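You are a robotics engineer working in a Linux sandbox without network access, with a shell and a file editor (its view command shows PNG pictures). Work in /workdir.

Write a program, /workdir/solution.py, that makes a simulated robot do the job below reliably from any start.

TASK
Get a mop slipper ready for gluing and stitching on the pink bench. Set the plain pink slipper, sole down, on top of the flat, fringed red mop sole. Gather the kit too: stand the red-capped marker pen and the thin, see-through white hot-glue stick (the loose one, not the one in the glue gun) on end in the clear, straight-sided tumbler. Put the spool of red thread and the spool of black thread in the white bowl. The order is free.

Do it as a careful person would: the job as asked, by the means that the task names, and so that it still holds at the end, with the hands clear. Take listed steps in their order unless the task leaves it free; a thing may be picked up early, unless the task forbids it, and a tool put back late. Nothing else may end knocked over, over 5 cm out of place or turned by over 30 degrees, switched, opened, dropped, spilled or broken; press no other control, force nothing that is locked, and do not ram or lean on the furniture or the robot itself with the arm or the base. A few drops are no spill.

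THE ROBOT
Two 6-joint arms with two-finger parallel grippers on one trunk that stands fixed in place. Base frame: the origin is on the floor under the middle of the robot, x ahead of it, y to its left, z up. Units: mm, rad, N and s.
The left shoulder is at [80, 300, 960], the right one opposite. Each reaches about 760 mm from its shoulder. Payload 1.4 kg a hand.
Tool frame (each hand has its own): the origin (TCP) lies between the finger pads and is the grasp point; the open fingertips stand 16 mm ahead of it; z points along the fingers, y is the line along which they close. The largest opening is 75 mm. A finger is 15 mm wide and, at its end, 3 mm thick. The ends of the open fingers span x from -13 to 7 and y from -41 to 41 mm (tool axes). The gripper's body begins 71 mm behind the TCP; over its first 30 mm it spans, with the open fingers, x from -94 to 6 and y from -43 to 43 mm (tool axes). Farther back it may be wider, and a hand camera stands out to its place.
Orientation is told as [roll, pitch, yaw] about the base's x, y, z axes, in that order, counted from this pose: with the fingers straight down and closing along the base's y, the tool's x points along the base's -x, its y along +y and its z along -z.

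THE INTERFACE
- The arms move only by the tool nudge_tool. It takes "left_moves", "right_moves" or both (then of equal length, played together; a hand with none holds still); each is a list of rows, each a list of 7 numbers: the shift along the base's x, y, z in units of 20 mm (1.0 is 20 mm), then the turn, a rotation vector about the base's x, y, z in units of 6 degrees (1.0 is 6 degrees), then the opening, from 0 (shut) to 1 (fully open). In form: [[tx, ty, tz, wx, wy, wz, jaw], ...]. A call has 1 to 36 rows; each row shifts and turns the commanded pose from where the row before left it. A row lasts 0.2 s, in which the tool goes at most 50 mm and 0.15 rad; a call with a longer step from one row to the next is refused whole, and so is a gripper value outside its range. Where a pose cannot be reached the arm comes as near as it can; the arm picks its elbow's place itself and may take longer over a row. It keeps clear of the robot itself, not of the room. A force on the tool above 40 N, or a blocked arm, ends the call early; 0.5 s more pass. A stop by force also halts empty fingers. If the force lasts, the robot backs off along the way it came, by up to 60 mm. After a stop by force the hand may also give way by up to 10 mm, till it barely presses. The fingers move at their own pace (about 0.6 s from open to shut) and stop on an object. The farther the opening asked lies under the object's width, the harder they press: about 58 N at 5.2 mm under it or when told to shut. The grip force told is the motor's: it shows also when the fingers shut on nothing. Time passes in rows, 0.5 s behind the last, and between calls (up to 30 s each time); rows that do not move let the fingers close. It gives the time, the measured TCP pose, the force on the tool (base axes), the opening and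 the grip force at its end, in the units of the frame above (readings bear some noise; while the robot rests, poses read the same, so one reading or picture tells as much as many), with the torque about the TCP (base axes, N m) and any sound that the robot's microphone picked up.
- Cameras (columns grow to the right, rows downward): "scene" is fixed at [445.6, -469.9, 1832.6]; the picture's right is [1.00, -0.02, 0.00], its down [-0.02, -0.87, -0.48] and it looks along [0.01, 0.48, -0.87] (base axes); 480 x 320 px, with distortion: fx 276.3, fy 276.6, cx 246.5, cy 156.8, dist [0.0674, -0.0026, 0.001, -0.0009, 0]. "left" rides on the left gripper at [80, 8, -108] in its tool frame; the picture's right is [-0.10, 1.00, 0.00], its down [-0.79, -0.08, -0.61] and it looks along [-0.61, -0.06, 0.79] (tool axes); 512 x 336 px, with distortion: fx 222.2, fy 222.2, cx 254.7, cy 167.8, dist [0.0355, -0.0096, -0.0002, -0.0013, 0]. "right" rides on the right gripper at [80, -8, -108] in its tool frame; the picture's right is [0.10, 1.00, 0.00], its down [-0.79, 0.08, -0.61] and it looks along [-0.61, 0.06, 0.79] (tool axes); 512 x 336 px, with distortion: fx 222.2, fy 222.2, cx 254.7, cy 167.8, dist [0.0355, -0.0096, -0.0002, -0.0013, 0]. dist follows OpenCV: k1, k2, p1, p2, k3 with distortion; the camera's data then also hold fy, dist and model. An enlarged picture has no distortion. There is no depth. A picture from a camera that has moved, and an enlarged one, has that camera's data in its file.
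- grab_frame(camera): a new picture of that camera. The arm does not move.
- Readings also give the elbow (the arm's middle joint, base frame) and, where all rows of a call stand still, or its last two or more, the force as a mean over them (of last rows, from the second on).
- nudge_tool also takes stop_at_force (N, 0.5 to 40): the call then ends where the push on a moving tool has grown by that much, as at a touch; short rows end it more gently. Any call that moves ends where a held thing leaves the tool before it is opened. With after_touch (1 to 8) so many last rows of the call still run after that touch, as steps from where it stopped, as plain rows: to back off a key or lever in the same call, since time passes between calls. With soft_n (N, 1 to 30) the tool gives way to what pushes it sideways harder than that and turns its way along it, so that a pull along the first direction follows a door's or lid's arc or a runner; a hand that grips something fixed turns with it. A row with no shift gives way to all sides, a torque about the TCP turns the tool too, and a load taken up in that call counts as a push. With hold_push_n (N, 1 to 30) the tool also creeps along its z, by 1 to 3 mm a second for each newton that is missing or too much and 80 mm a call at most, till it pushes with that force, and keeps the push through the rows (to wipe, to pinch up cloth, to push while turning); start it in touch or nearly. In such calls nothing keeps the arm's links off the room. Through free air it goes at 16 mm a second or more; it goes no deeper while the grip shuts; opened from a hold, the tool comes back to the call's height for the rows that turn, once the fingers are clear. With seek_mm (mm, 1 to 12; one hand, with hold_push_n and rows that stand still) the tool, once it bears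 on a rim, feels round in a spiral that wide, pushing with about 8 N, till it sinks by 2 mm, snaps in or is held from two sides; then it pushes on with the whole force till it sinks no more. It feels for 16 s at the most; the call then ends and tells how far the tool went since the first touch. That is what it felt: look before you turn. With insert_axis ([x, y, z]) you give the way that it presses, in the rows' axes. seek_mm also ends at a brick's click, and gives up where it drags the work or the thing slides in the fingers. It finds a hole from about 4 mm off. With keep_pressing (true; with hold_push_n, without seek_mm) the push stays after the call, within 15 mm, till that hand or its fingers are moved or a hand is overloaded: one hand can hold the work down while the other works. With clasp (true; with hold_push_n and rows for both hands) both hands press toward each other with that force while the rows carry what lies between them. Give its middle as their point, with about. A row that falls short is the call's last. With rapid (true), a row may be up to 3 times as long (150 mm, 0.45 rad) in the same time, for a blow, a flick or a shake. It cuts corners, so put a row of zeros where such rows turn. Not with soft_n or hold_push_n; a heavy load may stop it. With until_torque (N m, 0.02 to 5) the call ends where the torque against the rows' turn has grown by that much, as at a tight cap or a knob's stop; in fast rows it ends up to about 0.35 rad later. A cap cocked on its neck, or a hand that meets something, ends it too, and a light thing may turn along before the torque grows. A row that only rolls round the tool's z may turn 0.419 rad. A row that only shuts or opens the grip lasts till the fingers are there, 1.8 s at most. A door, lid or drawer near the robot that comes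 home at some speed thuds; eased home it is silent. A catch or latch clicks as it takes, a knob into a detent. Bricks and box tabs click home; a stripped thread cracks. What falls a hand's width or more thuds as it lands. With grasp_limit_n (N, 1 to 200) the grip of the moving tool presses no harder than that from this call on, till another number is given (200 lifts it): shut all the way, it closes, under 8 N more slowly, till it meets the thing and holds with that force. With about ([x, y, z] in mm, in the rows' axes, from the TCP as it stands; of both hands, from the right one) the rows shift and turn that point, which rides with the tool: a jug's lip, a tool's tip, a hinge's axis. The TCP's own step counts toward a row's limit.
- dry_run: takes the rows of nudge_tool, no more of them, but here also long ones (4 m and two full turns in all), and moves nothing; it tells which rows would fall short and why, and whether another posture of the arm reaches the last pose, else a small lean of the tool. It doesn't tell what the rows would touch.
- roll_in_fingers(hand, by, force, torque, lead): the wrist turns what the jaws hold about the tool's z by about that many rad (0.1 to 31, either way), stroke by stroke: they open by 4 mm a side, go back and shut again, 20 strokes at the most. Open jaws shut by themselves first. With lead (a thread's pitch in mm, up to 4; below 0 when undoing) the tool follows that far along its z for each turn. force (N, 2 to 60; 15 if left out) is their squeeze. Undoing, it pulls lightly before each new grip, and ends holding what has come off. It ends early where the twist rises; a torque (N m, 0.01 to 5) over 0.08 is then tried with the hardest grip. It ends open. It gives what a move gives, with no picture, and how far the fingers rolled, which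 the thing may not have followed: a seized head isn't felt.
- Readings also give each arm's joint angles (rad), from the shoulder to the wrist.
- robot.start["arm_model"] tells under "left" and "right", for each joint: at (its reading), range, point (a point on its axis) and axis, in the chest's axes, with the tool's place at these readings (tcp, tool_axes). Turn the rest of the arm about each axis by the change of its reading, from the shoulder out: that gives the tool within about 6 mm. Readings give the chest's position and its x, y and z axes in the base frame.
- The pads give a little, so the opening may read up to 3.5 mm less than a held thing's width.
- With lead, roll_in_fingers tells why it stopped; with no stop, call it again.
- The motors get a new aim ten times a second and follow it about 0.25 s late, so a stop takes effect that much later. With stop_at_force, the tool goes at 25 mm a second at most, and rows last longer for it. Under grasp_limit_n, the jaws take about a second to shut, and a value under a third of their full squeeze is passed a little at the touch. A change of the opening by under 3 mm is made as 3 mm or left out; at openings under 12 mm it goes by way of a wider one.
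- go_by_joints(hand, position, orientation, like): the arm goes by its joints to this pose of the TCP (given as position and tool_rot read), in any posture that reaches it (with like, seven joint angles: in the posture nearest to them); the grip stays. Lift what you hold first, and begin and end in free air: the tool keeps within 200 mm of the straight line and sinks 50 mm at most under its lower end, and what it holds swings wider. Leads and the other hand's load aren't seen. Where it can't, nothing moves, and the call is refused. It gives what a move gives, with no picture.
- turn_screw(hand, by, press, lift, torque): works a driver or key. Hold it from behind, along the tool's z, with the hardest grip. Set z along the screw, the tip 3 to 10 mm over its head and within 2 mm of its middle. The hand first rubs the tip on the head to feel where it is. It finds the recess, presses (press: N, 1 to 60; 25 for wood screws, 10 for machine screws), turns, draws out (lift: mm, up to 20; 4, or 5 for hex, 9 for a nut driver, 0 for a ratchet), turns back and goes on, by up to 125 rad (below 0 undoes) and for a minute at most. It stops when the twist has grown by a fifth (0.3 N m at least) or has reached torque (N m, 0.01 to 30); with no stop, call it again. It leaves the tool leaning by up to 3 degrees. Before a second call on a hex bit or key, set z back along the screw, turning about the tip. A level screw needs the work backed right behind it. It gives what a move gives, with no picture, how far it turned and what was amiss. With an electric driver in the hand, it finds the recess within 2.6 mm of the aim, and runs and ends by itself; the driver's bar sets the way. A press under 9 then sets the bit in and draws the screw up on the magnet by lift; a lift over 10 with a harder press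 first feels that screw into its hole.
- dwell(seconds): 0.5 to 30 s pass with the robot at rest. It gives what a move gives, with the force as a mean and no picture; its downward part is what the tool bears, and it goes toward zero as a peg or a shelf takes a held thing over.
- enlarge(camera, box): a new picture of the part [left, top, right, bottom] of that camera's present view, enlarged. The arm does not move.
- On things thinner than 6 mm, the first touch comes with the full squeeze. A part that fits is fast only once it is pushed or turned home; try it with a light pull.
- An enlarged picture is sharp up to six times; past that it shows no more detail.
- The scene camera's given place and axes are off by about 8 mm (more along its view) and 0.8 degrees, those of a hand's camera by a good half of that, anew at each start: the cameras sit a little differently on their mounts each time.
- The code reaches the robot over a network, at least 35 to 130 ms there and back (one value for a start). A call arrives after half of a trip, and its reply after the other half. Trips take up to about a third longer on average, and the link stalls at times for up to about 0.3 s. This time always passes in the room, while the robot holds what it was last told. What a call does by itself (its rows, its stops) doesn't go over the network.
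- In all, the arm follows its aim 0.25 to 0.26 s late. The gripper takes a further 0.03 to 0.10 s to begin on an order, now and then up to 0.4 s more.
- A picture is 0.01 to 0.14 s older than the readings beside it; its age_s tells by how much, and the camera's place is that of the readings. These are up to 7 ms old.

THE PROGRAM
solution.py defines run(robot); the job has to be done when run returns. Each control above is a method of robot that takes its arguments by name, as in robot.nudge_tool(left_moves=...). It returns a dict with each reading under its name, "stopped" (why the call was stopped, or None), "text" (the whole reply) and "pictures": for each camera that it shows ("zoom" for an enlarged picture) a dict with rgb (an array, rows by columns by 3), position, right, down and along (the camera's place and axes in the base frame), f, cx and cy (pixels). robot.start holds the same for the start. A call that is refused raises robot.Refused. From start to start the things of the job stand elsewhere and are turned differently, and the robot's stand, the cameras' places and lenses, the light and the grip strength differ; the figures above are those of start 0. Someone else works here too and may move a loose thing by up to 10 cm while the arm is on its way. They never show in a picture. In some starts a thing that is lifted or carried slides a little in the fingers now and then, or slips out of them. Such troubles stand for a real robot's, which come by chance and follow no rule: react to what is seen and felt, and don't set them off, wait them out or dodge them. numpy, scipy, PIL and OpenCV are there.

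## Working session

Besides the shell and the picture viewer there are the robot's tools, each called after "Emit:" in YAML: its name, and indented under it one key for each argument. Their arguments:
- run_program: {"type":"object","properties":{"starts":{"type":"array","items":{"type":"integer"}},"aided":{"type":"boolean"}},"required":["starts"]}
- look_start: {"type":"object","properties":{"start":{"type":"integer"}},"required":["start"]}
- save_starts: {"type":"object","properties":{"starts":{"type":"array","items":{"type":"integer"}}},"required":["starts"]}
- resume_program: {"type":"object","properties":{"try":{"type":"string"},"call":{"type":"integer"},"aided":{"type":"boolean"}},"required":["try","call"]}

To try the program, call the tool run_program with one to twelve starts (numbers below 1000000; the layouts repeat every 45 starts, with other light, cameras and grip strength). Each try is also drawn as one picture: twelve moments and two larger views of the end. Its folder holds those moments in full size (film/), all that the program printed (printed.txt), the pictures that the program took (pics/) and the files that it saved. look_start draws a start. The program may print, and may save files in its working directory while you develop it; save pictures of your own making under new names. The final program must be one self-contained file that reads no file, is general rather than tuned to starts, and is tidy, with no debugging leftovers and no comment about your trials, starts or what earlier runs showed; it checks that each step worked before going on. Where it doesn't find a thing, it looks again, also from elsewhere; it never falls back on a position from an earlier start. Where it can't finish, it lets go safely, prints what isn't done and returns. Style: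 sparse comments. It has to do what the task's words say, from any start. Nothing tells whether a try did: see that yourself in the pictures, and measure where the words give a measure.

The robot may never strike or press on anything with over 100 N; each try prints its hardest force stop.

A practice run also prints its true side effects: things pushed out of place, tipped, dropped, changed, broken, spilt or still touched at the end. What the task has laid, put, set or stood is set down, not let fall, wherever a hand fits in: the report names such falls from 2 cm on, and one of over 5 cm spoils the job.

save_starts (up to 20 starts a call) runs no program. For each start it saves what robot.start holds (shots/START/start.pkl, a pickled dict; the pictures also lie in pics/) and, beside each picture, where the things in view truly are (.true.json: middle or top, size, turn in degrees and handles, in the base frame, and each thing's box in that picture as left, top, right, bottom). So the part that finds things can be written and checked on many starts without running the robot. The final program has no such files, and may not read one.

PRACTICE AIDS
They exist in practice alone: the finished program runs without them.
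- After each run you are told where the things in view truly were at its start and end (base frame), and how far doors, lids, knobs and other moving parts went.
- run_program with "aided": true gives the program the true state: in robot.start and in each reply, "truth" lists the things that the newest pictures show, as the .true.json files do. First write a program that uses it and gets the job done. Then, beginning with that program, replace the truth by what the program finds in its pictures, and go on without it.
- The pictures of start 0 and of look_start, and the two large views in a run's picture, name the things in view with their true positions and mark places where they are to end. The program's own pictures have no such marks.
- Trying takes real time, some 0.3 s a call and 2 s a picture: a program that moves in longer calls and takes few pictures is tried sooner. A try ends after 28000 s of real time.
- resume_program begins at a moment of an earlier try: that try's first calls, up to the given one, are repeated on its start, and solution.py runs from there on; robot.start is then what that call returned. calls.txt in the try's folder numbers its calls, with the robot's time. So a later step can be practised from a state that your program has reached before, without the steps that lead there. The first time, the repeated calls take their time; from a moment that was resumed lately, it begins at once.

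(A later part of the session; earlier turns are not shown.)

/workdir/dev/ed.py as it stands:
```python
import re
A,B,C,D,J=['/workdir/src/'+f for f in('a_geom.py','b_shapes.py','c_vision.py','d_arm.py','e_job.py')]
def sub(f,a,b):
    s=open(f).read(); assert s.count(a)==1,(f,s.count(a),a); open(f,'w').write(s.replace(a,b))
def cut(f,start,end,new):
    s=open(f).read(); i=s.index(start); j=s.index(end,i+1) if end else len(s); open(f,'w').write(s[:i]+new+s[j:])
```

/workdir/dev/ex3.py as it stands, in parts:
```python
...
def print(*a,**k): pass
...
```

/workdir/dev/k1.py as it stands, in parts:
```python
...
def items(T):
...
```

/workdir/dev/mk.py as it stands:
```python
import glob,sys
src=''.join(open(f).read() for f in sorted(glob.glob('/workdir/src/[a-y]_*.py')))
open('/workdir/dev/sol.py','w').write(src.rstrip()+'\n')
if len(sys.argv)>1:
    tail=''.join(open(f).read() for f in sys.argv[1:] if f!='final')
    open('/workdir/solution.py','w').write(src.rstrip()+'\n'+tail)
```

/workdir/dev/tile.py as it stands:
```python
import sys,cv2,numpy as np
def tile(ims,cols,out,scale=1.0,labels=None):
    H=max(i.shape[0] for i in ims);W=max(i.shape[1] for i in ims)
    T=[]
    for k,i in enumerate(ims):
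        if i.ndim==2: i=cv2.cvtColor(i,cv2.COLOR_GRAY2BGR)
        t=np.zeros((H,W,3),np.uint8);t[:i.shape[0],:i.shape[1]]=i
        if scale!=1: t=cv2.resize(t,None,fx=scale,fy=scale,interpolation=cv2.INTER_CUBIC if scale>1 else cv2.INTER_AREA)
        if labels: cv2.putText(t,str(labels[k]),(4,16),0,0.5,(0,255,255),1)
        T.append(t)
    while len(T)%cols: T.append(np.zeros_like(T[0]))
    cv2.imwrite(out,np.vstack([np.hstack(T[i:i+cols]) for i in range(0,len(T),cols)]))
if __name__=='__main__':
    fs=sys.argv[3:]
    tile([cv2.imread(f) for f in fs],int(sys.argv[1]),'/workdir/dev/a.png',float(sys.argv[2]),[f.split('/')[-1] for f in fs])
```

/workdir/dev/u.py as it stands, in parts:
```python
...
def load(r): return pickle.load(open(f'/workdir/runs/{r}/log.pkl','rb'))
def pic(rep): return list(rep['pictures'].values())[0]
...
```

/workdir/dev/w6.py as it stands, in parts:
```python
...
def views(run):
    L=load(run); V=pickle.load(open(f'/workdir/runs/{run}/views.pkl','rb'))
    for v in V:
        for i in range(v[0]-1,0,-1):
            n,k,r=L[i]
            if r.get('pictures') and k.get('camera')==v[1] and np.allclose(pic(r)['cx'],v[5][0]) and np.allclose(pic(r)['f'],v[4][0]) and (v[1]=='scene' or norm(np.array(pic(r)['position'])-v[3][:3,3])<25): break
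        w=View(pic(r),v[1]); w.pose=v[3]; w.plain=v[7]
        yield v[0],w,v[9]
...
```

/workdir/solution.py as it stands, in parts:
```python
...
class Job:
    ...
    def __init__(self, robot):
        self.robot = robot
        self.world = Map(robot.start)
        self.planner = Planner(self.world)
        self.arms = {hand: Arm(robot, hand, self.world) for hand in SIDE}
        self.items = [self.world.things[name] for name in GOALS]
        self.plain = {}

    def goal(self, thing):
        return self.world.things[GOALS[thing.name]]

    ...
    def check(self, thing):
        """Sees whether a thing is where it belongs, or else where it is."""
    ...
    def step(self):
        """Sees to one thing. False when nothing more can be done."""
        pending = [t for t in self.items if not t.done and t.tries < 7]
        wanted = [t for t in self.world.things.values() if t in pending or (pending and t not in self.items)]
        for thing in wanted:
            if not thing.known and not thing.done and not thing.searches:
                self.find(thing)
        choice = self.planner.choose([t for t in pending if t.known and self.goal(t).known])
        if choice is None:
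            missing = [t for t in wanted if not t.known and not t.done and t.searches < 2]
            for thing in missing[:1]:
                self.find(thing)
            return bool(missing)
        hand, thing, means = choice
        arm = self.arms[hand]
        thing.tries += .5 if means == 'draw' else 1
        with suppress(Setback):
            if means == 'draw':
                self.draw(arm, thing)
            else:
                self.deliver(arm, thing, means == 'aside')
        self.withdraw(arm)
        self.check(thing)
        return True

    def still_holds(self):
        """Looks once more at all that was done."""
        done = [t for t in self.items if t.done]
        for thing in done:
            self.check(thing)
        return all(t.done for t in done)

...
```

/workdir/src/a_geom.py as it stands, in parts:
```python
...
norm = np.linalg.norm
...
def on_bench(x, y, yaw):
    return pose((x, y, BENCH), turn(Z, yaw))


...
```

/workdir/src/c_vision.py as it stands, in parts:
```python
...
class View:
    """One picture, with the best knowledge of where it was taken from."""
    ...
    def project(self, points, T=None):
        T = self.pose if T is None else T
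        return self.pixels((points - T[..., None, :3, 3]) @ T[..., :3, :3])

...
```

```bash
cd /workdir/dev; cat > rb.py <<'E'
from u import *
import re,glob
def bowl_views(run):
    L=load(run); V=pickle.load(open(f'/workdir/runs/{run}/views.pkl','rb'))
    N=open(f'/workdir/runs/{run}/notes.txt').read()
    letgo={}
    for m in re.finditer(r'(?m)^\s*(\d+) set_down \[\w+,(\w+) spool,False',N): letgo[m[2]]=int(m[1])
    out=[]
    last={}
    for v in V: last[(v[0],v[1],tuple(np.round(v[5],1)))]=v
    for (i,cam,c),v in last.items():
        if 'bowl' not in v[9]: continue
        for j in range(i-1,max(i-10,0),-1):
            n,k,r=L[j]
            if n in('enlarge','grab_frame') and k['camera']==cam and abs(pic(r)['cx']-v[5][0])<.01 and abs(pic(r)['cy']-v[5][1])<.01: break
        else: continue
        if cam!='scene': continue
        w=View(pic(r),cam); w.pose=v[3]; w.plain=v[7]
        c=on_bench(*v[9]['bowl'][1])[:3,3]
        uv=w.project(c[None]+25*Z)[0]
        if norm(uv-w.size/2)>25: continue
        out.append((j,w,c,{k:j>=x for k,x in letgo.items()}))
    return out,N
if __name__=='__main__':
    o,N=bowl_views('041_start5083'); ims=[]
    for j,w,c,has in o:
        uv=np.int32(w.project(c[None]+25*Z)[0]); print(j,has,w.plain,w.size)
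        ims.append(cv2.resize(np.uint8(w.rgb[uv[1]-110:uv[1]+110,uv[0]-110:uv[0]+110,::-1]),None,fx=2,fy=2))
    cv2.imwrite('a.png',np.hstack([ims[2],ims[-1]]))
E
python3 mk.py; python3 rb.py
```

```text
Traceback (most recent call last):
  File "/workdir/dev/rb.py", line 25, in <module>
    o,N=bowl_views('041_start5083'); ims=[]
        ~~~~~~~~~~^^^^^^^^^^^^^^^^^
  File "/workdir/dev/rb.py", line 4, in bowl_views
    L=load(run); V=pickle.load(open(f'/workdir/runs/{run}/views.pkl','rb'))
  File "/workdir/dev/u.py", line 6, in load
    def load(r): return pickle.load(open(f'/workdir/runs/{r}/log.pkl','rb'))
                                    ~~~~^^^^^^^^^^^^^^^^^^^^^^^^^^^^^^^^^^^
FileNotFoundError: [Errno 2] No such file or directory: '/workdir/runs/041_start5083/log.pkl'
```

View /workdir/dev/a.png

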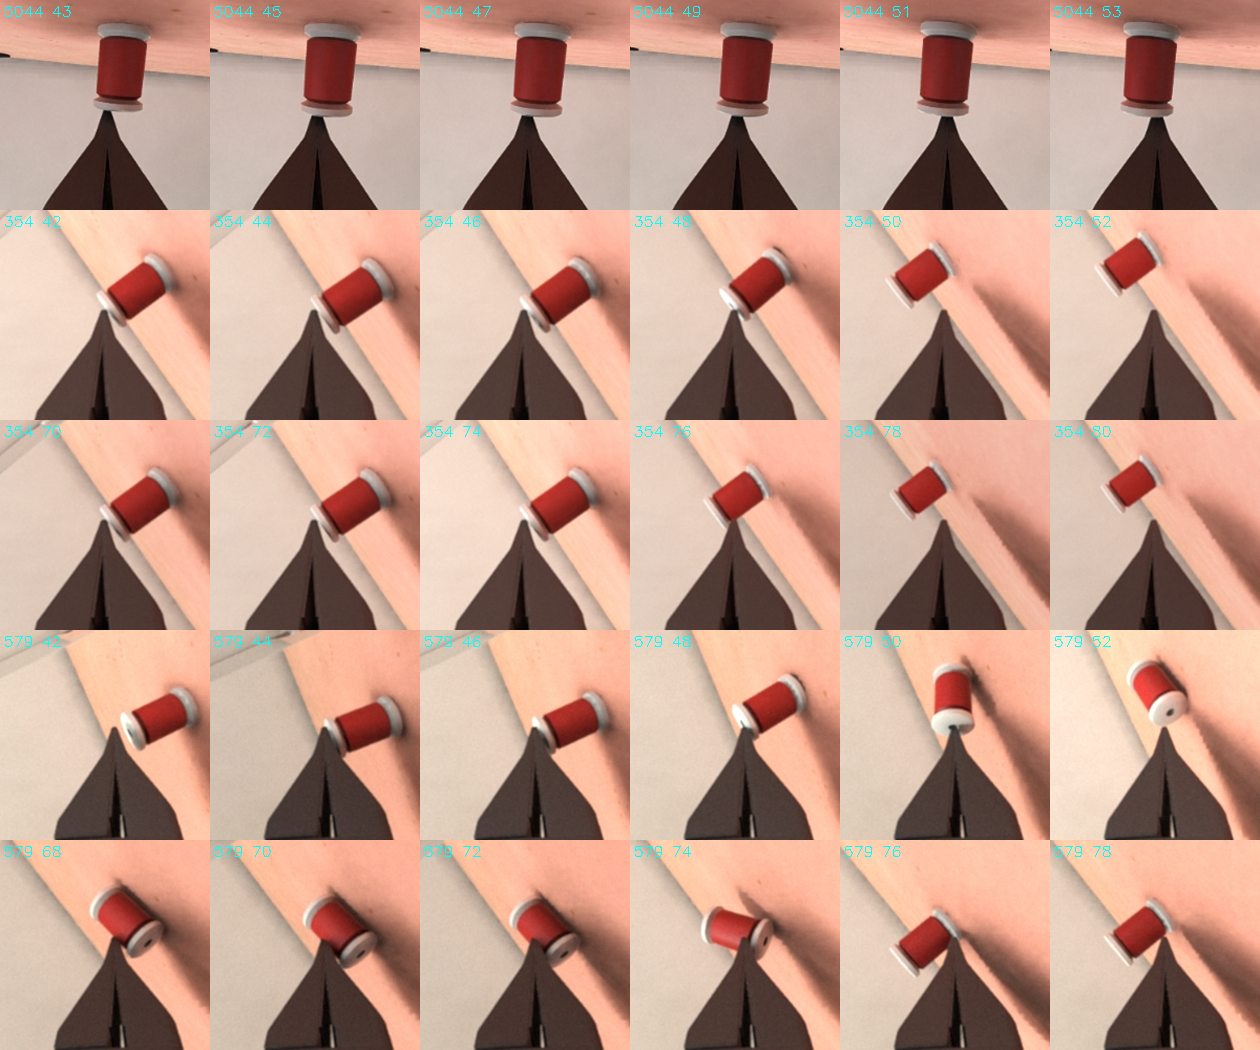

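```bash
cd /workdir; ls -la runs/041_start5083 runs/040_start5083 runs/045_start5844 runs/039_start4184; ls runs/*/log.pkl | wc -l; ls runs/*/views.pkl | wc -l; df -h /workdir; du -sh runs; nproc; free -g
```

```text
runs/039_start4184:
total 40976
drwxr-xr-x   2 agent agent     4096 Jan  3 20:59 .
drwxr-xr-x 328 agent agent    12288 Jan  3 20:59 ..
-rw-r--r--   1 agent agent     4810 Jan  1  1970 calls.txt
-rw-r--r--   1 agent agent  1408822 Jan  1  1970 film.png
-rw-r--r--   1 agent agent   308815 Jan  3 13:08 hand.pkl
-rw-r--r--   1 agent agent 40032737 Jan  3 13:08 log.pkl
-rw-r--r--   1 agent agent    25113 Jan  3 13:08 notes.txt
-rw-r--r--   1 agent agent        0 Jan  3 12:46 printed.txt
-rw-r--r--   1 agent agent    90309 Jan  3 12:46 solution.py
-rw-r--r--   1 agent agent    55785 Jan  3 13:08 views.pkl

runs/040_start5083:
total 1572
drwxr-xr-x   2 agent agent    4096 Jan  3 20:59 .
drwxr-xr-x 328 agent agent   12288 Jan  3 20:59 ..
-rw-r--r--   1 agent agent    4679 Jan  1  1970 calls.txt
-rw-r--r--   1 agent agent 1494312 Jan  1  1970 film.png
-rw-r--r--   1 agent agent      52 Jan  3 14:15 printed.txt
-rw-r--r--   1 agent agent   85307 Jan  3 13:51 solution.py

runs/041_start5083:
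total 1940
drwxr-xr-x   2 agent agent    4096 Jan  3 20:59 .
drwxr-xr-x 328 agent agent   12288 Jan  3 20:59 ..
-rw-r--r--   1 agent agent    4723 Jan  1  1970 calls.txt
-rw-r--r--   1 agent agent 1450249 Jan  1  1970 film.png
-rw-r--r--   1 agent agent  308815 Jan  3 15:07 hand.pkl
-rw-r--r--   1 agent agent   26533 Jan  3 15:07 notes.txt
-rw-r--r--   1 agent agent      52 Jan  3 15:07 printed.txt
-rw-r--r--   1 agent agent   90309 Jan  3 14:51 solution.py
-rw-r--r--   1 agent agent   68244 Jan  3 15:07 views.pkl

runs/045_start5844:
total 17868
drwxr-xr-x   2 agent agent     4096 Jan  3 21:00 .
drwxr-xr-x 328 agent agent    12288 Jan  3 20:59 ..
-rw-r--r--   1 agent agent     1317 Jan  1  1970 calls.txt
-rw-r--r--   1 agent agent  1479121 Jan  1  1970 film.png
-rw-r--r--   1 agent agent        5 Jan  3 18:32 hand.pkl
-rw-r--r--   1 agent agent 16647868 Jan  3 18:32 log.pkl
-rw-r--r--   1 agent agent     9174 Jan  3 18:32 notes.txt
-rw-r--r--   1 agent agent       52 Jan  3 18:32 printed.txt
-rw-r--r--   1 agent agent    91657 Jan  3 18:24 solution.py
-rw-r--r--   1 agent agent    27319 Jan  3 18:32 views.pkl
239
262
Filesystem      Size  Used Avail Use% Mounted on
/dev/vda        252G   11G   71G  13% /
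7.4G	runs
2
               total        used        free      shared  buff/cache   available
Mem:               3           0           3           0           0           3
Swap:              0           0           0
```

```bash
cd /workdir/dev; python3 - <<'E'
from ed import *
sub(J,"""        self.plain = {}

    def goal""","""        self.plain = {}
        self.handled = False    # something has been touched since the last look at the whole result

    def goal""")
sub(J,"""        thing.tries += .5 if means == 'draw' else 1
""","""        thing.tries += .5 if means == 'draw' else 1
        self.handled = True
""")
sub(J,"""        done = [t for t in self.items if t.done]
        for thing in done:
            self.check(thing)
""","""        done = [t for t in self.items if t.done and self.handled]
        for thing in done:
            self.check(thing)
        self.handled = False
""")
E
python3 mk.py tail.py; python3 -c "import ast;ast.parse(open('/workdir/solution.py').read())"
```

```text
(no output)
```

Emit:
run_program:
  starts: [5083,5044,5418,5463,5508,5553,5598,5643,5889,5934,5979,6024]
  aided: true

```text
start 5083: the program ran to its end; ended at 377 s after 220 calls; force stops 0; side effects: none; picture: runs/046_start5083/film.png
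truly, at the start (base frame, mm): thread spool middle [717.0, -204.0, 821.0], turned -179.0 degrees; white bowl middle [645.0, -62.0, 831.0], turned 28.0 degrees; thread spool middle [466.0, -289.0, 821.0], turned -92.0 degrees; glue stick middle [490.0, -210.0, 803.0], turned 90.0 degrees; tumbler middle [715.0, -318.0, 855.0], turned -133.0 degrees; marker pen middle [527.0, -324.0, 809.0], turned 97.0 degrees; right-foot plain slipper middle [591.0, 108.0, 834.0], turned 179.0 degrees; mop sole middle [565.0, 409.0, 808.0], turned 106.0 degrees; mending drawer middle [670.0, -333.0, 673.0], slid to 0.0 (shut 0.0, open 340.0); craft drawer middle [670.0, 200.0, 673.0], slid to 0.0 (shut 0.0, open 340.0)
truly, at the end (base frame, mm): thread spool middle [658.0, -57.0, 828.0], turned -169.0 degrees; white bowl middle [645.0, -62.0, 831.0], turned 28.0 degrees; thread spool middle [625.0, -71.0, 828.0], turned -71.0 degrees; glue stick middle [705.0, -334.0, 858.0], turned -152.0 degrees; tumbler middle [715.0, -318.0, 855.0], turned -133.0 degrees; marker pen middle [712.0, -307.0, 877.0], turned 6.0 degrees; right-foot plain slipper middle [562.0, 408.0, 850.0], turned 107.0 degrees; mop sole middle [565.0, 409.0, 808.0], turned 106.0 degrees
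truly, parts that move: mending drawer slides from 0 (shut) to 340 (open) mm: 0 at the start, 0 to 0 on the way, 0 at the end; craft drawer slides from 0 (shut) to 340 (open) mm: 0 at the start, 0 to 0 on the way, 0 at the end; glue gun trigger slides from 0 (shut) to 14 (open) mm: -0 at the start, -0 to -0 on the way, -0 at the end

start 5044: the program ran to its end; ended at 377 s after 177 calls; force stops 0; side effects: none; picture: runs/046_start5044/film.png
truly, at the start (base frame, mm): thread spool middle [767.0, -121.0, 821.0], turned 149.0 degrees; white bowl middle [630.0, 0.0, 831.0], turned 166.0 degrees; thread spool middle [560.0, -135.0, 821.0], turned -133.0 degrees; glue stick middle [504.0, -206.0, 803.0], turned 180.0 degrees; tumbler middle [638.0, -196.0, 855.0], turned 169.0 degrees; marker pen middle [645.0, -320.0, 809.0], turned 0.0 degrees; right-foot plain slipper middle [600.0, 161.0, 834.0], turned 0.0 degrees; mop sole middle [637.0, 417.0, 808.0], turned -170.0 degrees; mending drawer middle [670.0, -283.0, 673.0], slid to 0.0 (shut 0.0, open 340.0); craft drawer middle [670.0, 250.0, 673.0], slid to 0.0 (shut 0.0, open 340.0)
truly, at the end (base frame, mm): thread spool middle [609.0, -10.0, 828.0], turned 137.0 degrees; white bowl middle [630.0, 0.0, 831.0], turned 165.0 degrees; thread spool middle [652.0, -6.0, 828.0], turned -113.0 degrees; glue stick middle [626.0, -207.0, 856.0], turned 168.0 degrees; tumbler middle [638.0, -196.0, 855.0], turned 169.0 degrees; marker pen middle [641.0, -195.0, 876.0], turned -46.0 degrees; right-foot plain slipper middle [638.0, 414.0, 850.0], turned 9.0 degrees; mop sole middle [640.0, 414.0, 808.0], turned -171.0 degrees
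truly, parts that move: mending drawer slides from 0 (shut) to 340 (open) mm: 0 at the start, 0 to 0 on the way, 0 at the end; craft drawer slides from 0 (shut) to 340 (open) mm: 0 at the start, 0 to 0 on the way, 0 at the end; glue gun trigger slides from 0 (shut) to 14 (open) mm: -0 at the start, -0 to -0 on the way, -0 at the end; loaded glue stick slides from 0 (shut) to 80 (open) mm: 0 at the start, 0 to 0 on the way, 0 at the end; glue gun switch slides from 0 (shut) to 12 (open) mm: 0 at the start, 0 to 0 on the way, 0 at the end

start 5418: the program ran to its end; ended at 342 s after 175 calls; force stops 0; side effects: none; picture: runs/046_start5418/film.png
truly, at the start (base frame, mm): thread spool middle [780.0, 11.0, 821.0], turned 148.0 degrees; white bowl middle [590.0, 30.0, 831.0], turned 0.0 degrees; thread spool middle [636.0, -86.0, 821.0], turned 143.0 degrees; glue stick middle [535.0, -114.0, 803.0], turned -46.0 degrees; tumbler middle [777.0, -182.0, 855.0], turned -163.0 degrees; marker pen middle [527.0, -275.0, 809.0], turned 68.0 degrees; right-foot plain slipper middle [650.0, 211.0, 834.0], turned 0.0 degrees; mop sole middle [701.0, 420.0, 808.0], turned 20.0 degrees; craft drawer middle [720.0, 300.0, 673.0], slid to 0.0 (shut 0.0, open 340.0); mending drawer middle [720.0, -233.0, 673.0], slid to 0.0 (shut 0.0, open 340.0)
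truly, at the end (base frame, mm): thread spool middle [786.0, 13.0, 821.0], turned 159.0 degrees; white bowl middle [593.0, 30.0, 831.0], turned -6.0 degrees; thread spool middle [589.0, 23.0, 821.0], turned 143.0 degrees; glue stick middle [767.0, -195.0, 857.0], turned 23.0 degrees; tumbler middle [777.0, -182.0, 855.0], turned -163.0 degrees; marker pen middle [781.0, -172.0, 877.0], turned 10.0 degrees; right-foot plain slipper middle [698.0, 420.0, 850.0], turned 21.0 degrees; mop sole middle [701.0, 420.0, 808.0], turned 20.0 degrees
truly, parts that move: craft drawer slides from 0 (shut) to 340 (open) mm: 0 at the start, 0 to 0 on the way, 0 at the end; mending drawer slides from 0 (shut) to 340 (open) mm: 0 at the start, 0 to 0 on the way, 0 at the end; glue gun trigger slides from 0 (shut) to 14 (open) mm: -0 at the start, -0 to -0 on the way, -0 at the end; loaded glue stick slides from 0 (shut) to 80 (open) mm: 0 at the start, 0 to 0 on the way, 0 at the end
Not done: the red spool is not in its place (bowl).

start 5463: the program ran to its end; ended at 457 s after 239 calls; force stops 0; side effects: thread spool was let fall 3 cm into its place; picture: runs/046_start5463/film.png
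truly, at the start (base frame, mm): thread spool middle [780.0, 11.0, 821.0], turned 148.0 degrees; white bowl middle [590.0, 30.0, 831.0], turned 0.0 degrees; thread spool middle [636.0, -86.0, 821.0], turned 143.0 degrees; glue stick middle [535.0, -114.0, 803.0], turned -46.0 degrees; tumbler middle [777.0, -182.0, 855.0], turned -163.0 degrees; marker pen middle [527.0, -275.0, 809.0], turned 68.0 degrees; right-foot plain slipper middle [650.0, 211.0, 834.0], turned 0.0 degrees; mop sole middle [701.0, 420.0, 808.0], turned 20.0 degrees; craft drawer middle [720.0, 300.0, 673.0], slid to 0.0 (shut 0.0, open 340.0); mending drawer middle [720.0, -233.0, 673.0], slid to 0.0 (shut 0.0, open 340.0)
truly, at the end (base frame, mm): thread spool middle [575.0, 42.0, 821.0], turned 131.0 degrees; white bowl middle [590.0, 30.0, 831.0], turned 0.0 degrees; thread spool middle [589.0, 18.0, 821.0], turned 132.0 degrees; glue stick middle [764.0, -183.0, 856.0], turned -25.0 degrees; tumbler middle [777.0, -182.0, 855.0], turned -163.0 degrees; marker pen middle [783.0, -176.0, 877.0], turned -28.0 degrees; right-foot plain slipper middle [699.0, 413.0, 850.0], turned 21.0 degrees; mop sole middle [701.0, 420.0, 808.0], turned 20.0 degrees
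truly, parts that move: craft drawer slides from 0 (shut) to 340 (open) mm: 0 at the start, 0 to 0 on the way, 0 at the end; mending drawer slides from 0 (shut) to 340 (open) mm: 0 at the start, 0 to 0 on the way, 0 at the end; glue gun trigger slides from 0 (shut) to 14 (open) mm: -0 at the start, -0 to -0 on the way, -0 at the end; glue gun switch slides from 0 (shut) to 12 (open) mm: 0 at the start, 0 to 0 on the way, 0 at the end; loaded glue stick slides from 0 (shut) to 80 (open) mm: 0 at the start, 0 to 0 on the way, 0 at the end

start 5508: the program ran to its end; ended at 397 s after 218 calls; force stops 0; side effects: none; picture: runs/046_start5508/film.png
truly, at the start (base frame, mm): thread spool middle [780.0, 11.0, 821.0], turned 148.0 degrees; white bowl middle [590.0, 30.0, 831.0], turned 0.0 degrees; thread spool middle [636.0, -86.0, 821.0], turned 143.0 degrees; glue stick middle [535.0, -114.0, 803.0], turned -46.0 degrees; tumbler middle [777.0, -182.0, 855.0], turned -163.0 degrees; marker pen middle [527.0, -275.0, 809.0], turned 68.0 degrees; right-foot plain slipper middle [650.0, 211.0, 834.0], turned 0.0 degrees; mop sole middle [701.0, 420.0, 808.0], turned 20.0 degrees; craft drawer middle [720.0, 300.0, 673.0], slid to 0.0 (shut 0.0, open 340.0); mending drawer middle [720.0, -233.0, 673.0], slid to 0.0 (shut 0.0, open 340.0)
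truly, at the end (base frame, mm): thread spool middle [576.0, 11.0, 828.0], turned 146.0 degrees; white bowl middle [590.0, 30.0, 831.0], turned 0.0 degrees; thread spool middle [605.0, 40.0, 828.0], turned 135.0 degrees; tumbler middle [777.0, -182.0, 855.0], turned -163.0 degrees; marker pen middle [781.0, -171.0, 877.0], turned 2.0 degrees; right-foot plain slipper middle [704.0, 421.0, 850.0], turned 18.0 degrees; mop sole middle [709.0, 418.0, 808.0], turned 19.0 degrees
truly, parts that move: craft drawer slides from 0 (shut) to 340 (open) mm: 0 at the start, 0 to 0 on the way, 0 at the end; mending drawer slides from 0 (shut) to 340 (open) mm: 0 at the start, 0 to 0 on the way, 0 at the end; glue gun trigger slides from 0 (shut) to 14 (open) mm: -0 at the start, -0 to -0 on the way, -0 at the end; glue gun switch slides from 0 (shut) to 12 (open) mm: 0 at the start, 0 to 0 on the way, 0 at the end; loaded glue stick slides from 0 (shut) to 80 (open) mm: 0 at the start, 0 to 0 on the way, 0 at the end

start 5553: the program ran to its end; ended at 419 s after 219 calls; force stops 0; side effects: none; picture: runs/046_start5553/film.png
truly, at the start (base frame, mm): thread spool middle [780.0, 11.0, 821.0], turned 148.0 degrees; white bowl middle [590.0, 30.0, 831.0], turned 0.0 degrees; thread spool middle [636.0, -86.0, 821.0], turned 143.0 degrees; glue stick middle [535.0, -114.0, 803.0], turned -46.0 degrees; tumbler middle [777.0, -182.0, 855.0], turned -163.0 degrees; marker pen middle [527.0, -275.0, 809.0], turned 68.0 degrees; right-foot plain slipper middle [650.0, 211.0, 834.0], turned 0.0 degrees; mop sole middle [701.0, 420.0, 808.0], turned 20.0 degrees; craft drawer middle [720.0, 300.0, 673.0], slid to 0.0 (shut 0.0, open 340.0);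 mending drawer middle [720.0, -233.0, 673.0], slid to 0.0 (shut 0.0, open 340.0)
truly, at the end (base frame, mm): thread spool middle [584.0, 8.0, 828.0], turned 138.0 degrees; white bowl middle [590.0, 30.0, 831.0], turned 0.0 degrees; thread spool middle [607.0, 40.0, 828.0], turned 134.0 degrees; glue stick middle [770.0, -174.0, 855.0], turned -67.0 degrees; tumbler middle [777.0, -182.0, 855.0], turned -163.0 degrees; marker pen middle [787.0, -179.0, 876.0], turned -8.0 degrees; right-foot plain slipper middle [700.0, 415.0, 850.0], turned 21.0 degrees; mop sole middle [701.0, 420.0, 808.0], turned 20.0 degrees
truly, parts that move: craft drawer slides from 0 (shut) to 340 (open) mm: 0 at the start, 0 to 0 on the way, 0 at the end; mending drawer slides from 0 (shut) to 340 (open) mm: 0 at the start, 0 to 0 on the way, 0 at the end; glue gun trigger slides from 0 (shut) to 14 (open) mm: -0 at the start, -0 to -0 on the way, -0 at the end

start 5598: the program ran to its end; ended at 395 s after 205 calls; force stops 0; side effects: none; picture: runs/046_start5598/film.png
truly, at the start (base frame, mm): thread spool middle [780.0, 11.0, 821.0], turned 148.0 degrees; white bowl middle [590.0, 30.0, 831.0], turned 0.0 degrees; thread spool middle [636.0, -86.0, 821.0], turned 143.0 degrees; glue stick middle [535.0, -114.0, 803.0], turned -46.0 degrees; tumbler middle [777.0, -182.0, 855.0], turned -163.0 degrees; marker pen middle [527.0, -275.0, 809.0], turned 68.0 degrees; right-foot plain slipper middle [650.0, 211.0, 834.0], turned 0.0 degrees; mop sole middle [701.0, 420.0, 808.0], turned 20.0 degrees; craft drawer middle [720.0, 300.0, 673.0], slid to 0.0 (shut 0.0, open 340.0); mending drawer middle [720.0, -233.0, 673.0], slid to 0.0 (shut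 0.0, open 340.0)
truly, at the end (base frame, mm): thread spool middle [582.0, 10.0, 828.0], turned 149.0 degrees; white bowl middle [590.0, 30.0, 831.0], turned -1.0 degrees; thread spool middle [609.0, 40.0, 828.0], turned 133.0 degrees; glue stick middle [786.0, -199.0, 858.0], turned 129.0 degrees; tumbler middle [777.0, -182.0, 855.0], turned -163.0 degrees; marker pen middle [772.0, -172.0, 876.0], turned -4.0 degrees; right-foot plain slipper middle [698.0, 421.0, 850.0], turned 21.0 degrees; mop sole middle [701.0, 420.0, 808.0], turned 20.0 degrees
truly, parts that move: craft drawer slides from 0 (shut) to 340 (open) mm: 0 at the start, 0 to 0 on the way, 0 at the end; mending drawer slides from 0 (shut) to 340 (open) mm: 0 at the start, 0 to 0 on the way, 0 at the end; glue gun trigger slides from 0 (shut) to 14 (open) mm: -0 at the start, -0 to -0 on the way, -0 at the end; loaded glue stick slides from 0 (shut) to 80 (open) mm: 0 at the start, 0 to 0 on the way, 0 at the end

start 5643: the program ran to its end; ended at 511 s after 255 calls; force stops 0; side effects: none; picture: runs/046_start5643/film.png
truly, at the start (base frame, mm): thread spool middle [780.0, 11.0, 821.0], turned 148.0 degrees; white bowl middle [590.0, 30.0, 831.0], turned 0.0 degrees; thread spool middle [636.0, -86.0, 821.0], turned 143.0 degrees; glue stick middle [535.0, -114.0, 803.0], turned -46.0 degrees; tumbler middle [777.0, -182.0, 855.0], turned -163.0 degrees; marker pen middle [527.0, -275.0, 809.0], turned 68.0 degrees; right-foot plain slipper middle [650.0, 211.0, 834.0], turned 0.0 degrees; mop sole middle [701.0, 420.0, 808.0], turned 20.0 degrees; craft drawer middle [720.0, 300.0, 673.0], slid to 0.0 (shut 0.0, open 340.0); mending drawer middle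 [720.0, -233.0, 673.0], slid to 0.0 (shut 0.0, open 340.0)
truly, at the end (base frame, mm): thread spool middle [575.0, 19.0, 828.0], turned 86.0 degrees; white bowl middle [590.0, 30.0, 831.0], turned 0.0 degrees; thread spool middle [604.0, 37.0, 828.0], turned 115.0 degrees; glue stick middle [786.0, -175.0, 856.0], turned -117.0 degrees; tumbler middle [777.0, -182.0, 855.0], turned -163.0 degrees; marker pen middle [769.0, -177.0, 877.0], turned -30.0 degrees; right-foot plain slipper middle [701.0, 406.0, 850.0], turned 20.0 degrees; mop sole middle [701.0, 420.0, 808.0], turned 20.0 degrees
truly, parts that move: craft drawer slides from 0 (shut) to 340 (open) mm: 0 at the start, 0 to 0 on the way, 0 at the end; mending drawer slides from 0 (shut) to 340 (open) mm: 0 at the start, 0 to 0 on the way, 0 at the end; glue gun trigger slides from 0 (shut) to 14 (open) mm: -0 at the start, -0 to -0 on the way, -0 at the end; glue gun switch slides from 0 (shut) to 12 (open) mm: 0 at the start, 0 to 0 on the way, 0 at the end

start 5889: the program ran to its end; ended at 375 s after 203 calls; force stops 0; side effects: none; picture: runs/046_start5889/film.png
truly, at the start (base frame, mm): thread spool middle [764.0, -13.0, 821.0], turned -22.0 degrees; white bowl middle [521.0, 82.0, 831.0], turned 87.0 degrees; thread spool middle [542.0, -188.0, 821.0], turned 112.0 degrees; glue stick middle [466.0, -164.0, 803.0], turned 77.0 degrees; tumbler middle [674.0, -95.0, 855.0], turned -120.0 degrees; marker pen middle [523.0, -300.0, 809.0], turned 57.0 degrees; right-foot plain slipper middle [600.0, 261.0, 834.0], turned 0.0 degrees; mop sole middle [583.0, 486.0, 808.0], turned 2.0 degrees; craft drawer middle [670.0, 350.0, 673.0], slid to 0.0 (shut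 0.0, open 340.0); mending drawer middle [670.0, -183.0, 673.0], slid to 0.0 (shut 0.0, open 340.0)
truly, at the end (base frame, mm): thread spool middle [512.0, 76.0, 821.0], turned -103.0 degrees; white bowl middle [521.0, 82.0, 831.0], turned 87.0 degrees; thread spool middle [525.0, 104.0, 828.0], turned 138.0 degrees; tumbler middle [674.0, -95.0, 855.0], turned -120.0 degrees; marker pen middle [664.0, -95.0, 877.0], turned 4.0 degrees; right-foot plain slipper middle [582.0, 486.0, 850.0], turned 3.0 degrees; mop sole middle [583.0, 486.0, 808.0], turned 2.0 degrees
truly, parts that move: craft drawer slides from 0 (shut) to 340 (open) mm: 0 at the start, 0 to 0 on the way, 0 at the end; mending drawer slides from 0 (shut) to 340 (open) mm: 0 at the start, 0 to 0 on the way, 0 at the end; glue gun trigger slides from 0 (shut) to 14 (open) mm: -0 at the start, -0 to -0 on the way, -0 at the end; loaded glue stick slides from 0 (shut) to 80 (open) mm: 0 at the start, 0 to 0 on the way, 0 at the end; glue gun switch slides from 0 (shut) to 12 (open) mm: 0 at the start, 0 to 0 on the way, 0 at the end

start 5934: the program ran to its end; ended at 357 s after 178 calls; force stops 0; side effects: none; picture: runs/046_start5934/film.png
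truly, at the start (base frame, mm): thread spool middle [764.0, -13.0, 821.0], turned -22.0 degrees; white bowl middle [521.0, 82.0, 831.0], turned 87.0 degrees; thread spool middle [542.0, -188.0, 821.0], turned 112.0 degrees; glue stick middle [466.0, -164.0, 803.0], turned 77.0 degrees; tumbler middle [674.0, -95.0, 855.0], turned -120.0 degrees; marker pen middle [523.0, -300.0, 809.0], turned 57.0 degrees; right-foot plain slipper middle [600.0, 261.0, 834.0], turned 0.0 degrees; mop sole middle [583.0, 486.0, 808.0], turned 2.0 degrees; craft drawer middle [670.0, 350.0, 673.0], slid to 0.0 (shut 0.0, open 340.0); mending drawer middle [670.0, -183.0, 673.0], slid to 0.0 (shut 0.0, open 340.0)
truly, at the end (base frame, mm): thread spool middle [788.0, 11.0, 814.0], turned -26.0 degrees; white bowl middle [513.0, 92.0, 831.0], turned 87.0 degrees; thread spool middle [519.0, 112.0, 828.0], turned 139.0 degrees; tumbler middle [674.0, -95.0, 855.0], turned -120.0 degrees; marker pen middle [669.0, -84.0, 877.0], turned 42.0 degrees; right-foot plain slipper middle [580.0, 483.0, 850.0], turned 1.0 degrees; mop sole middle [583.0, 486.0, 808.0], turned 2.0 degrees
truly, parts that move: craft drawer slides from 0 (shut) to 340 (open) mm: 0 at the start, 0 to 0 on the way, 0 at the end; mending drawer slides from 0 (shut) to 340 (open) mm: 0 at the start, 0 to 0 on the way, 0 at the end; glue gun trigger slides from 0 (shut) to 14 (open) mm: -0 at the start, -0 to -0 on the way, -0 at the end; loaded glue stick slides from 0 (shut) to 80 (open) mm: 0 at the start, 0 to 0 on the way, 0 at the end; glue gun switch slides from 0 (shut) to 12 (open) mm: 0 at the start, 0 to 0 on the way, 0 at the end
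Not done: the red spool is not in its place (bowl).

start 5979: the program ran to its end; ended at 488 s after 246 calls; force stops 0; side effects: none; picture: runs/046_start5979/film.png
truly, at the start (base frame, mm): thread spool middle [764.0, -13.0, 821.0], turned -22.0 degrees; white bowl middle [521.0, 82.0, 831.0], turned 87.0 degrees; thread spool middle [542.0, -188.0, 821.0], turned 112.0 degrees; glue stick middle [466.0, -164.0, 803.0], turned 77.0 degrees; tumbler middle [674.0, -95.0, 855.0], turned -120.0 degrees; marker pen middle [523.0, -300.0, 809.0], turned 57.0 degrees; right-foot plain slipper middle [600.0, 261.0, 834.0], turned 0.0 degrees; mop sole middle [583.0, 486.0, 808.0], turned 2.0 degrees; craft drawer middle [670.0, 350.0, 673.0], slid to 0.0 (shut 0.0, open 340.0); mending drawer middle [670.0, -183.0, 673.0], slid to 0.0 (shut 0.0, open 340.0)
truly, at the end (base frame, mm): thread spool middle [528.0, 66.0, 821.0], turned 100.0 degrees; white bowl middle [521.0, 82.0, 831.0], turned 87.0 degrees; thread spool middle [526.0, 101.0, 828.0], turned 139.0 degrees; tumbler middle [674.0, -95.0, 855.0], turned -120.0 degrees; marker pen middle [664.0, -95.0, 877.0], turned -99.0 degrees; right-foot plain slipper middle [582.0, 483.0, 850.0], turned 3.0 degrees; mop sole middle [583.0, 486.0, 808.0], turned 2.0 degrees
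truly, parts that move: craft drawer slides from 0 (shut) to 340 (open) mm: 0 at the start, 0 to 0 on the way, 0 at the end; mending drawer slides from 0 (shut) to 340 (open) mm: 0 at the start, 0 to 0 on the way, 0 at the end; glue gun trigger slides from 0 (shut) to 14 (open) mm: -0 at the start, -0 to -0 on the way, -0 at the end; loaded glue stick slides from 0 (shut) to 80 (open) mm: 0 at the start, 0 to 0 on the way, 0 at the end

start 6024: the program ran to its end; ended at 413 s after 231 calls; force stops 0; side effects: none; picture: runs/046_start6024/film.png
truly, at the start (base frame, mm): thread spool middle [764.0, -13.0, 821.0], turned -22.0 degrees; white bowl middle [521.0, 82.0, 831.0], turned 87.0 degrees; thread spool middle [542.0, -188.0, 821.0], turned 112.0 degrees; glue stick middle [466.0, -164.0, 803.0], turned 77.0 degrees; tumbler middle [674.0, -95.0, 855.0], turned -120.0 degrees; marker pen middle [523.0, -300.0, 809.0], turned 57.0 degrees; right-foot plain slipper middle [600.0, 261.0, 834.0], turned 0.0 degrees; mop sole middle [583.0, 486.0, 808.0], turned 2.0 degrees; craft drawer middle [670.0, 350.0, 673.0], slid to 0.0 (shut 0.0, open 340.0); mending drawer middle [670.0, -183.0, 673.0], slid to 0.0 (shut 0.0, open 340.0)
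truly, at the end (base frame, mm): thread spool middle [512.0, 62.0, 828.0], turned -87.0 degrees; white bowl middle [521.0, 82.0, 831.0], turned 87.0 degrees; thread spool middle [526.0, 99.0, 828.0], turned 139.0 degrees; tumbler middle [674.0, -95.0, 855.0], turned -120.0 degrees; marker pen middle [671.0, -86.0, 877.0], turned -67.0 degrees; right-foot plain slipper middle [581.0, 484.0, 850.0], turned 0.0 degrees; mop sole middle [583.0, 486.0, 808.0], turned 2.0 degrees
truly, parts that move: craft drawer slides from 0 (shut) to 340 (open) mm: 0 at the start, 0 to 0 on the way, 0 at the end; mending drawer slides from 0 (shut) to 340 (open) mm: 0 at the start, 0 to 0 on the way, 0 at the end; glue gun trigger slides from 0 (shut) to 14 (open) mm: -0 at the start, -0 to -0 on the way, -0 at the end; loaded glue stick slides from 0 (shut) to 80 (open) mm: 0 at the start, 0 to 0 on the way, 0 at the end; glue gun switch slides from 0 (shut) to 12 (open) mm: 0 at the start, 0 to 0 on the way, 0 at the end
```

```bash
cd /workdir/dev; python3 mk.py final; python3 s.py 046; python3 dr.py 046; python3 rb.py
```

```text
046_start5044  OK  | sl  2/-180/0 sp 23/ 0 sp 23/ 0 ma  3/90/9 gl 16/106/8 | t374 cpu 148   
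046_start5083  OK  | sl  3/   1/0 sp 14/ 0 sp 22/ 0 ma 11/90/9 gl 19/93/8 | t377 cpu 97   
046_start5418  BAD spool | sl  3/   1/0 sp 194/ 0 sp  8/90 ma 11/91/9 gl 16/105/8 | t340 cpu 95   Not done: the red spool is not in its place (bowl).
046_start5463  OK  | sl  7/   1/0 sp 19/90 sp 12/90 ma  8/90/9 gl 13/109/8 | t454 cpu 118   
046_start5508  OK  | sl  6/  -1/0 sp 24/180 sp 18/ 0 ma 12/90/9 gl? | t396 cpu 99   
046_start5553  OK  | sl  5/   1/0 sp 23/180 sp 20/ 0 ma 10/90/9 gl 11/99/7 | t417 cpu 128   
046_start5598  OK  | sl  3/   1/0 sp 22/180 sp 21/ 0 ma 11/90/9 gl 19/81/8 | t393 cpu 93   
046_start5643  OK  | sl 14/   0/0 sp 19/180 sp 16/ 0 ma  9/90/9 gl 11/80/7 | t508 cpu 205  ['the mop sole has moved'] 
046_start5889  OK  | sl  1/   1/0 sp 11/90 sp 22/ 0 ma 10/90/9 gl? | t373 cpu 83   
046_start5934  BAD spool | sl  4/  -1/0 sp 287/90 sp 21/ 0 ma 12/90/9 gl? | t353 cpu 106   Not done: the red spool is not in its place (bowl).
046_start5979  OK  | sl  3/   1/0 sp 17/90 sp 20/ 0 ma 10/90/9 gl? | t486 cpu 116  ['the red spool is not where it was'] 
046_start6024  OK  | sl  3/  -2/0 sp 22/ 0 sp 18/ 0 ma  9/90/9 gl? | t413 cpu 95   
046_start5418 layout 18 Not done: the red spool is not in its place (bowl).
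   68 take right c4.0 pitch42 dist 614 [636.0, -86.0, 821.0] tilt 0 -> None 
  148 draw right c50.8 pitch72 dist 784 [780.0, 11.0, 821.0] tilt 0 -> (array([3., 0., 0.]), 0) 
  163 draw right c56.6 pitch72 dist 787 [783.0, 11.0, 821.0] tilt 0 -> (array([3., 2., 0.]), 0) 
046_start5463 layout 18 
   76 take right c4.0 pitch42 dist 614 [636.0, -86.0, 821.0] tilt 0 -> (array([72., 43.,  1.]), 180) 
  168 draw right c51.1 pitch72 dist 784 [780.0, 11.0, 821.0] tilt 0 -> (array([-16., -10.,  -7.]), 90) 
  183 draw right c35.3 pitch60 dist 766 [764.0, 1.0, 814.0] tilt 90 -> (array([-30., -13.,   7.]), 180) 
  201 draw right c8.0 pitch63 dist 733 [734.0, -12.0, 821.0] tilt 180 -> (array([-28., -32.,   0.]), 180) 
  215 take right c7.9 pitch57 dist 695 [706.0, -44.0, 821.0] tilt 180 -> None 
046_start5508 layout 18 
   75 take right c4.0 pitch42 dist 614 [636.0, -86.0, 821.0] tilt 0 -> (array([79., 58.,  0.]), 180) 
  155 draw right c50.0 pitch69 dist 784 [780.0, 11.0, 821.0] tilt 0 -> (array([-16., -19.,  -7.]), 90) 
  173 draw right c19.5 pitch63 dist 762 [764.0, -8.0, 814.0] tilt 90 -> (array([-49., -20.,   7.]), 180) 
  189 take right c10.9 pitch57 dist 709 [715.0, -28.0, 821.0] tilt 180 -> None 
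046_start5553 layout 18 
   75 take right c4.0 pitch42 dist 614 [636.0, -86.0, 821.0] tilt 0 -> (array([93., 56.,  0.]), 180) 
  162 draw right c51.4 pitch72 dist 784 [780.0, 11.0, 821.0] tilt 0 -> (array([-17., -12.,  -7.]), 90) 
  179 draw right c33.4 pitch63 dist 764 [763.0, -1.0, 814.0] tilt 90 -> (array([-34., -29.,   7.]), 180) 
  194 take right c10.8 pitch60 dist 721 [729.0, -30.0, 821.0] tilt 180 -> None 
046_start5598 layout 18 
   71 take right c4.0 pitch42 dist 614 [636.0, -86.0, 821.0] tilt 0 -> (array([90., 69.,  0.]), 180) 
  149 draw right c49.3 pitch72 dist 784 [780.0, 11.0, 821.0] tilt 0 -> (array([-15., -11.,  -7.]), 90) 
  165 draw right c29.5 pitch63 dist 766 [765.0, 0.0, 814.0] tilt 90 -> (array([-39., -17.,   7.]), 180) 
  181 take right c13.2 pitch60 dist 724 [726.0, -17.0, 821.0] tilt 180 -> None 
046_start5643 layout 18 
   98 take right c4.1 pitch48 dist 614 [636.0, -86.0, 821.0] tilt 0 -> (array([71., 45.,  1.]), 180) 
  180 draw right c51.3 pitch72 dist 784 [780.0, 11.0, 821.0] tilt 0 -> (array([-15.,  -9.,  -7.]), 90) 
  197 draw right c39.2 pitch63 dist 767 [765.0, 2.0, 814.0] tilt 90 -> (array([-58., -43.,   8.]), 180) 
  213 draw right c8.3 pitch63 dist 767 [765.0, 2.0, 814.0] tilt 90 -> (array([-60., -44.,   7.]), 180) 
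  229 take right c8.2 pitch57 dist 695 [705.0, -42.0, 821.0] tilt 180 -> None 
046_start5889 layout 39 
  162 draw left c26.3 pitch69 dist 770 [764.0, -13.0, 821.0] tilt 0 -> (array([-18.,  10.,   0.]), 0) 
  178 take left c18.7 pitch66 dist 750 [746.0, -3.0, 821.0] tilt 0 -> None 
046_start5934 layout 39 Not done: the red spool is not in its place (bowl).
  152 draw left c26.6 pitch69 dist 770 [764.0, -13.0, 821.0] tilt 0 -> (array([-16.,  16.,  -7.]), 90) 
  167 draw left c37.2 pitch63 dist 749 [748.0, 3.0, 814.0] tilt 90 -> (array([40.,  8.,  0.]), 90) 
046_start5979 layout 39 
  159 draw left c26.7 pitch69 dist 770 [764.0, -13.0, 821.0] tilt 0 -> (array([-16.,  10.,  -7.]), 90) 
  177 draw left c36.4 pitch63 dist 752 [748.0, -4.0, 814.0] tilt 90 -> (array([-19.,  37.,   0.]), 90) 
  193 draw left c20.3 pitch60 dist 720 [729.0, 33.0, 814.0] tilt 90 -> (array([-14.,  21.,   0.]), 90) 
  223 take left c19.4 pitch54 dist 700 [715.0, 54.0, 814.0] tilt 90 -> None 
046_start6024 layout 39 
  163 draw left c28.0 pitch69 dist 770 [764.0, -13.0, 821.0] tilt 0 -> (array([-10.,  10.,   0.]), 0) 
  177 draw left c15.5 pitch69 dist 757 [754.0, -3.0, 821.0] tilt 0 -> (array([-36.,  23.,   0.]), 0) 
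  193 take left c10.2 pitch60 dist 715 [718.0, 20.0, 821.0] tilt 0 -> None Traceback (most recent call last):
  File "/workdir/dev/rb.py", line 25, in <module>
    o,N=bowl_views('041_start5083'); ims=[]
        ~~~~~~~~~~^^^^^^^^^^^^^^^^^
  File "/workdir/dev/rb.py", line 4, in bowl_views
    L=load(run); V=pickle.load(open(f'/workdir/runs/{run}/views.pkl','rb'))
  File "/workdir/dev/u.py", line 6, in load
    def load(r): return pickle.load(open(f'/workdir/runs/{r}/log.pkl','rb'))
                                    ~~~~^^^^^^^^^^^^^^^^^^^^^^^^^^^^^^^^^^^
FileNotFoundError: [Errno 2] No such file or directory: '/workdir/runs/041_start5083/log.pkl'
```

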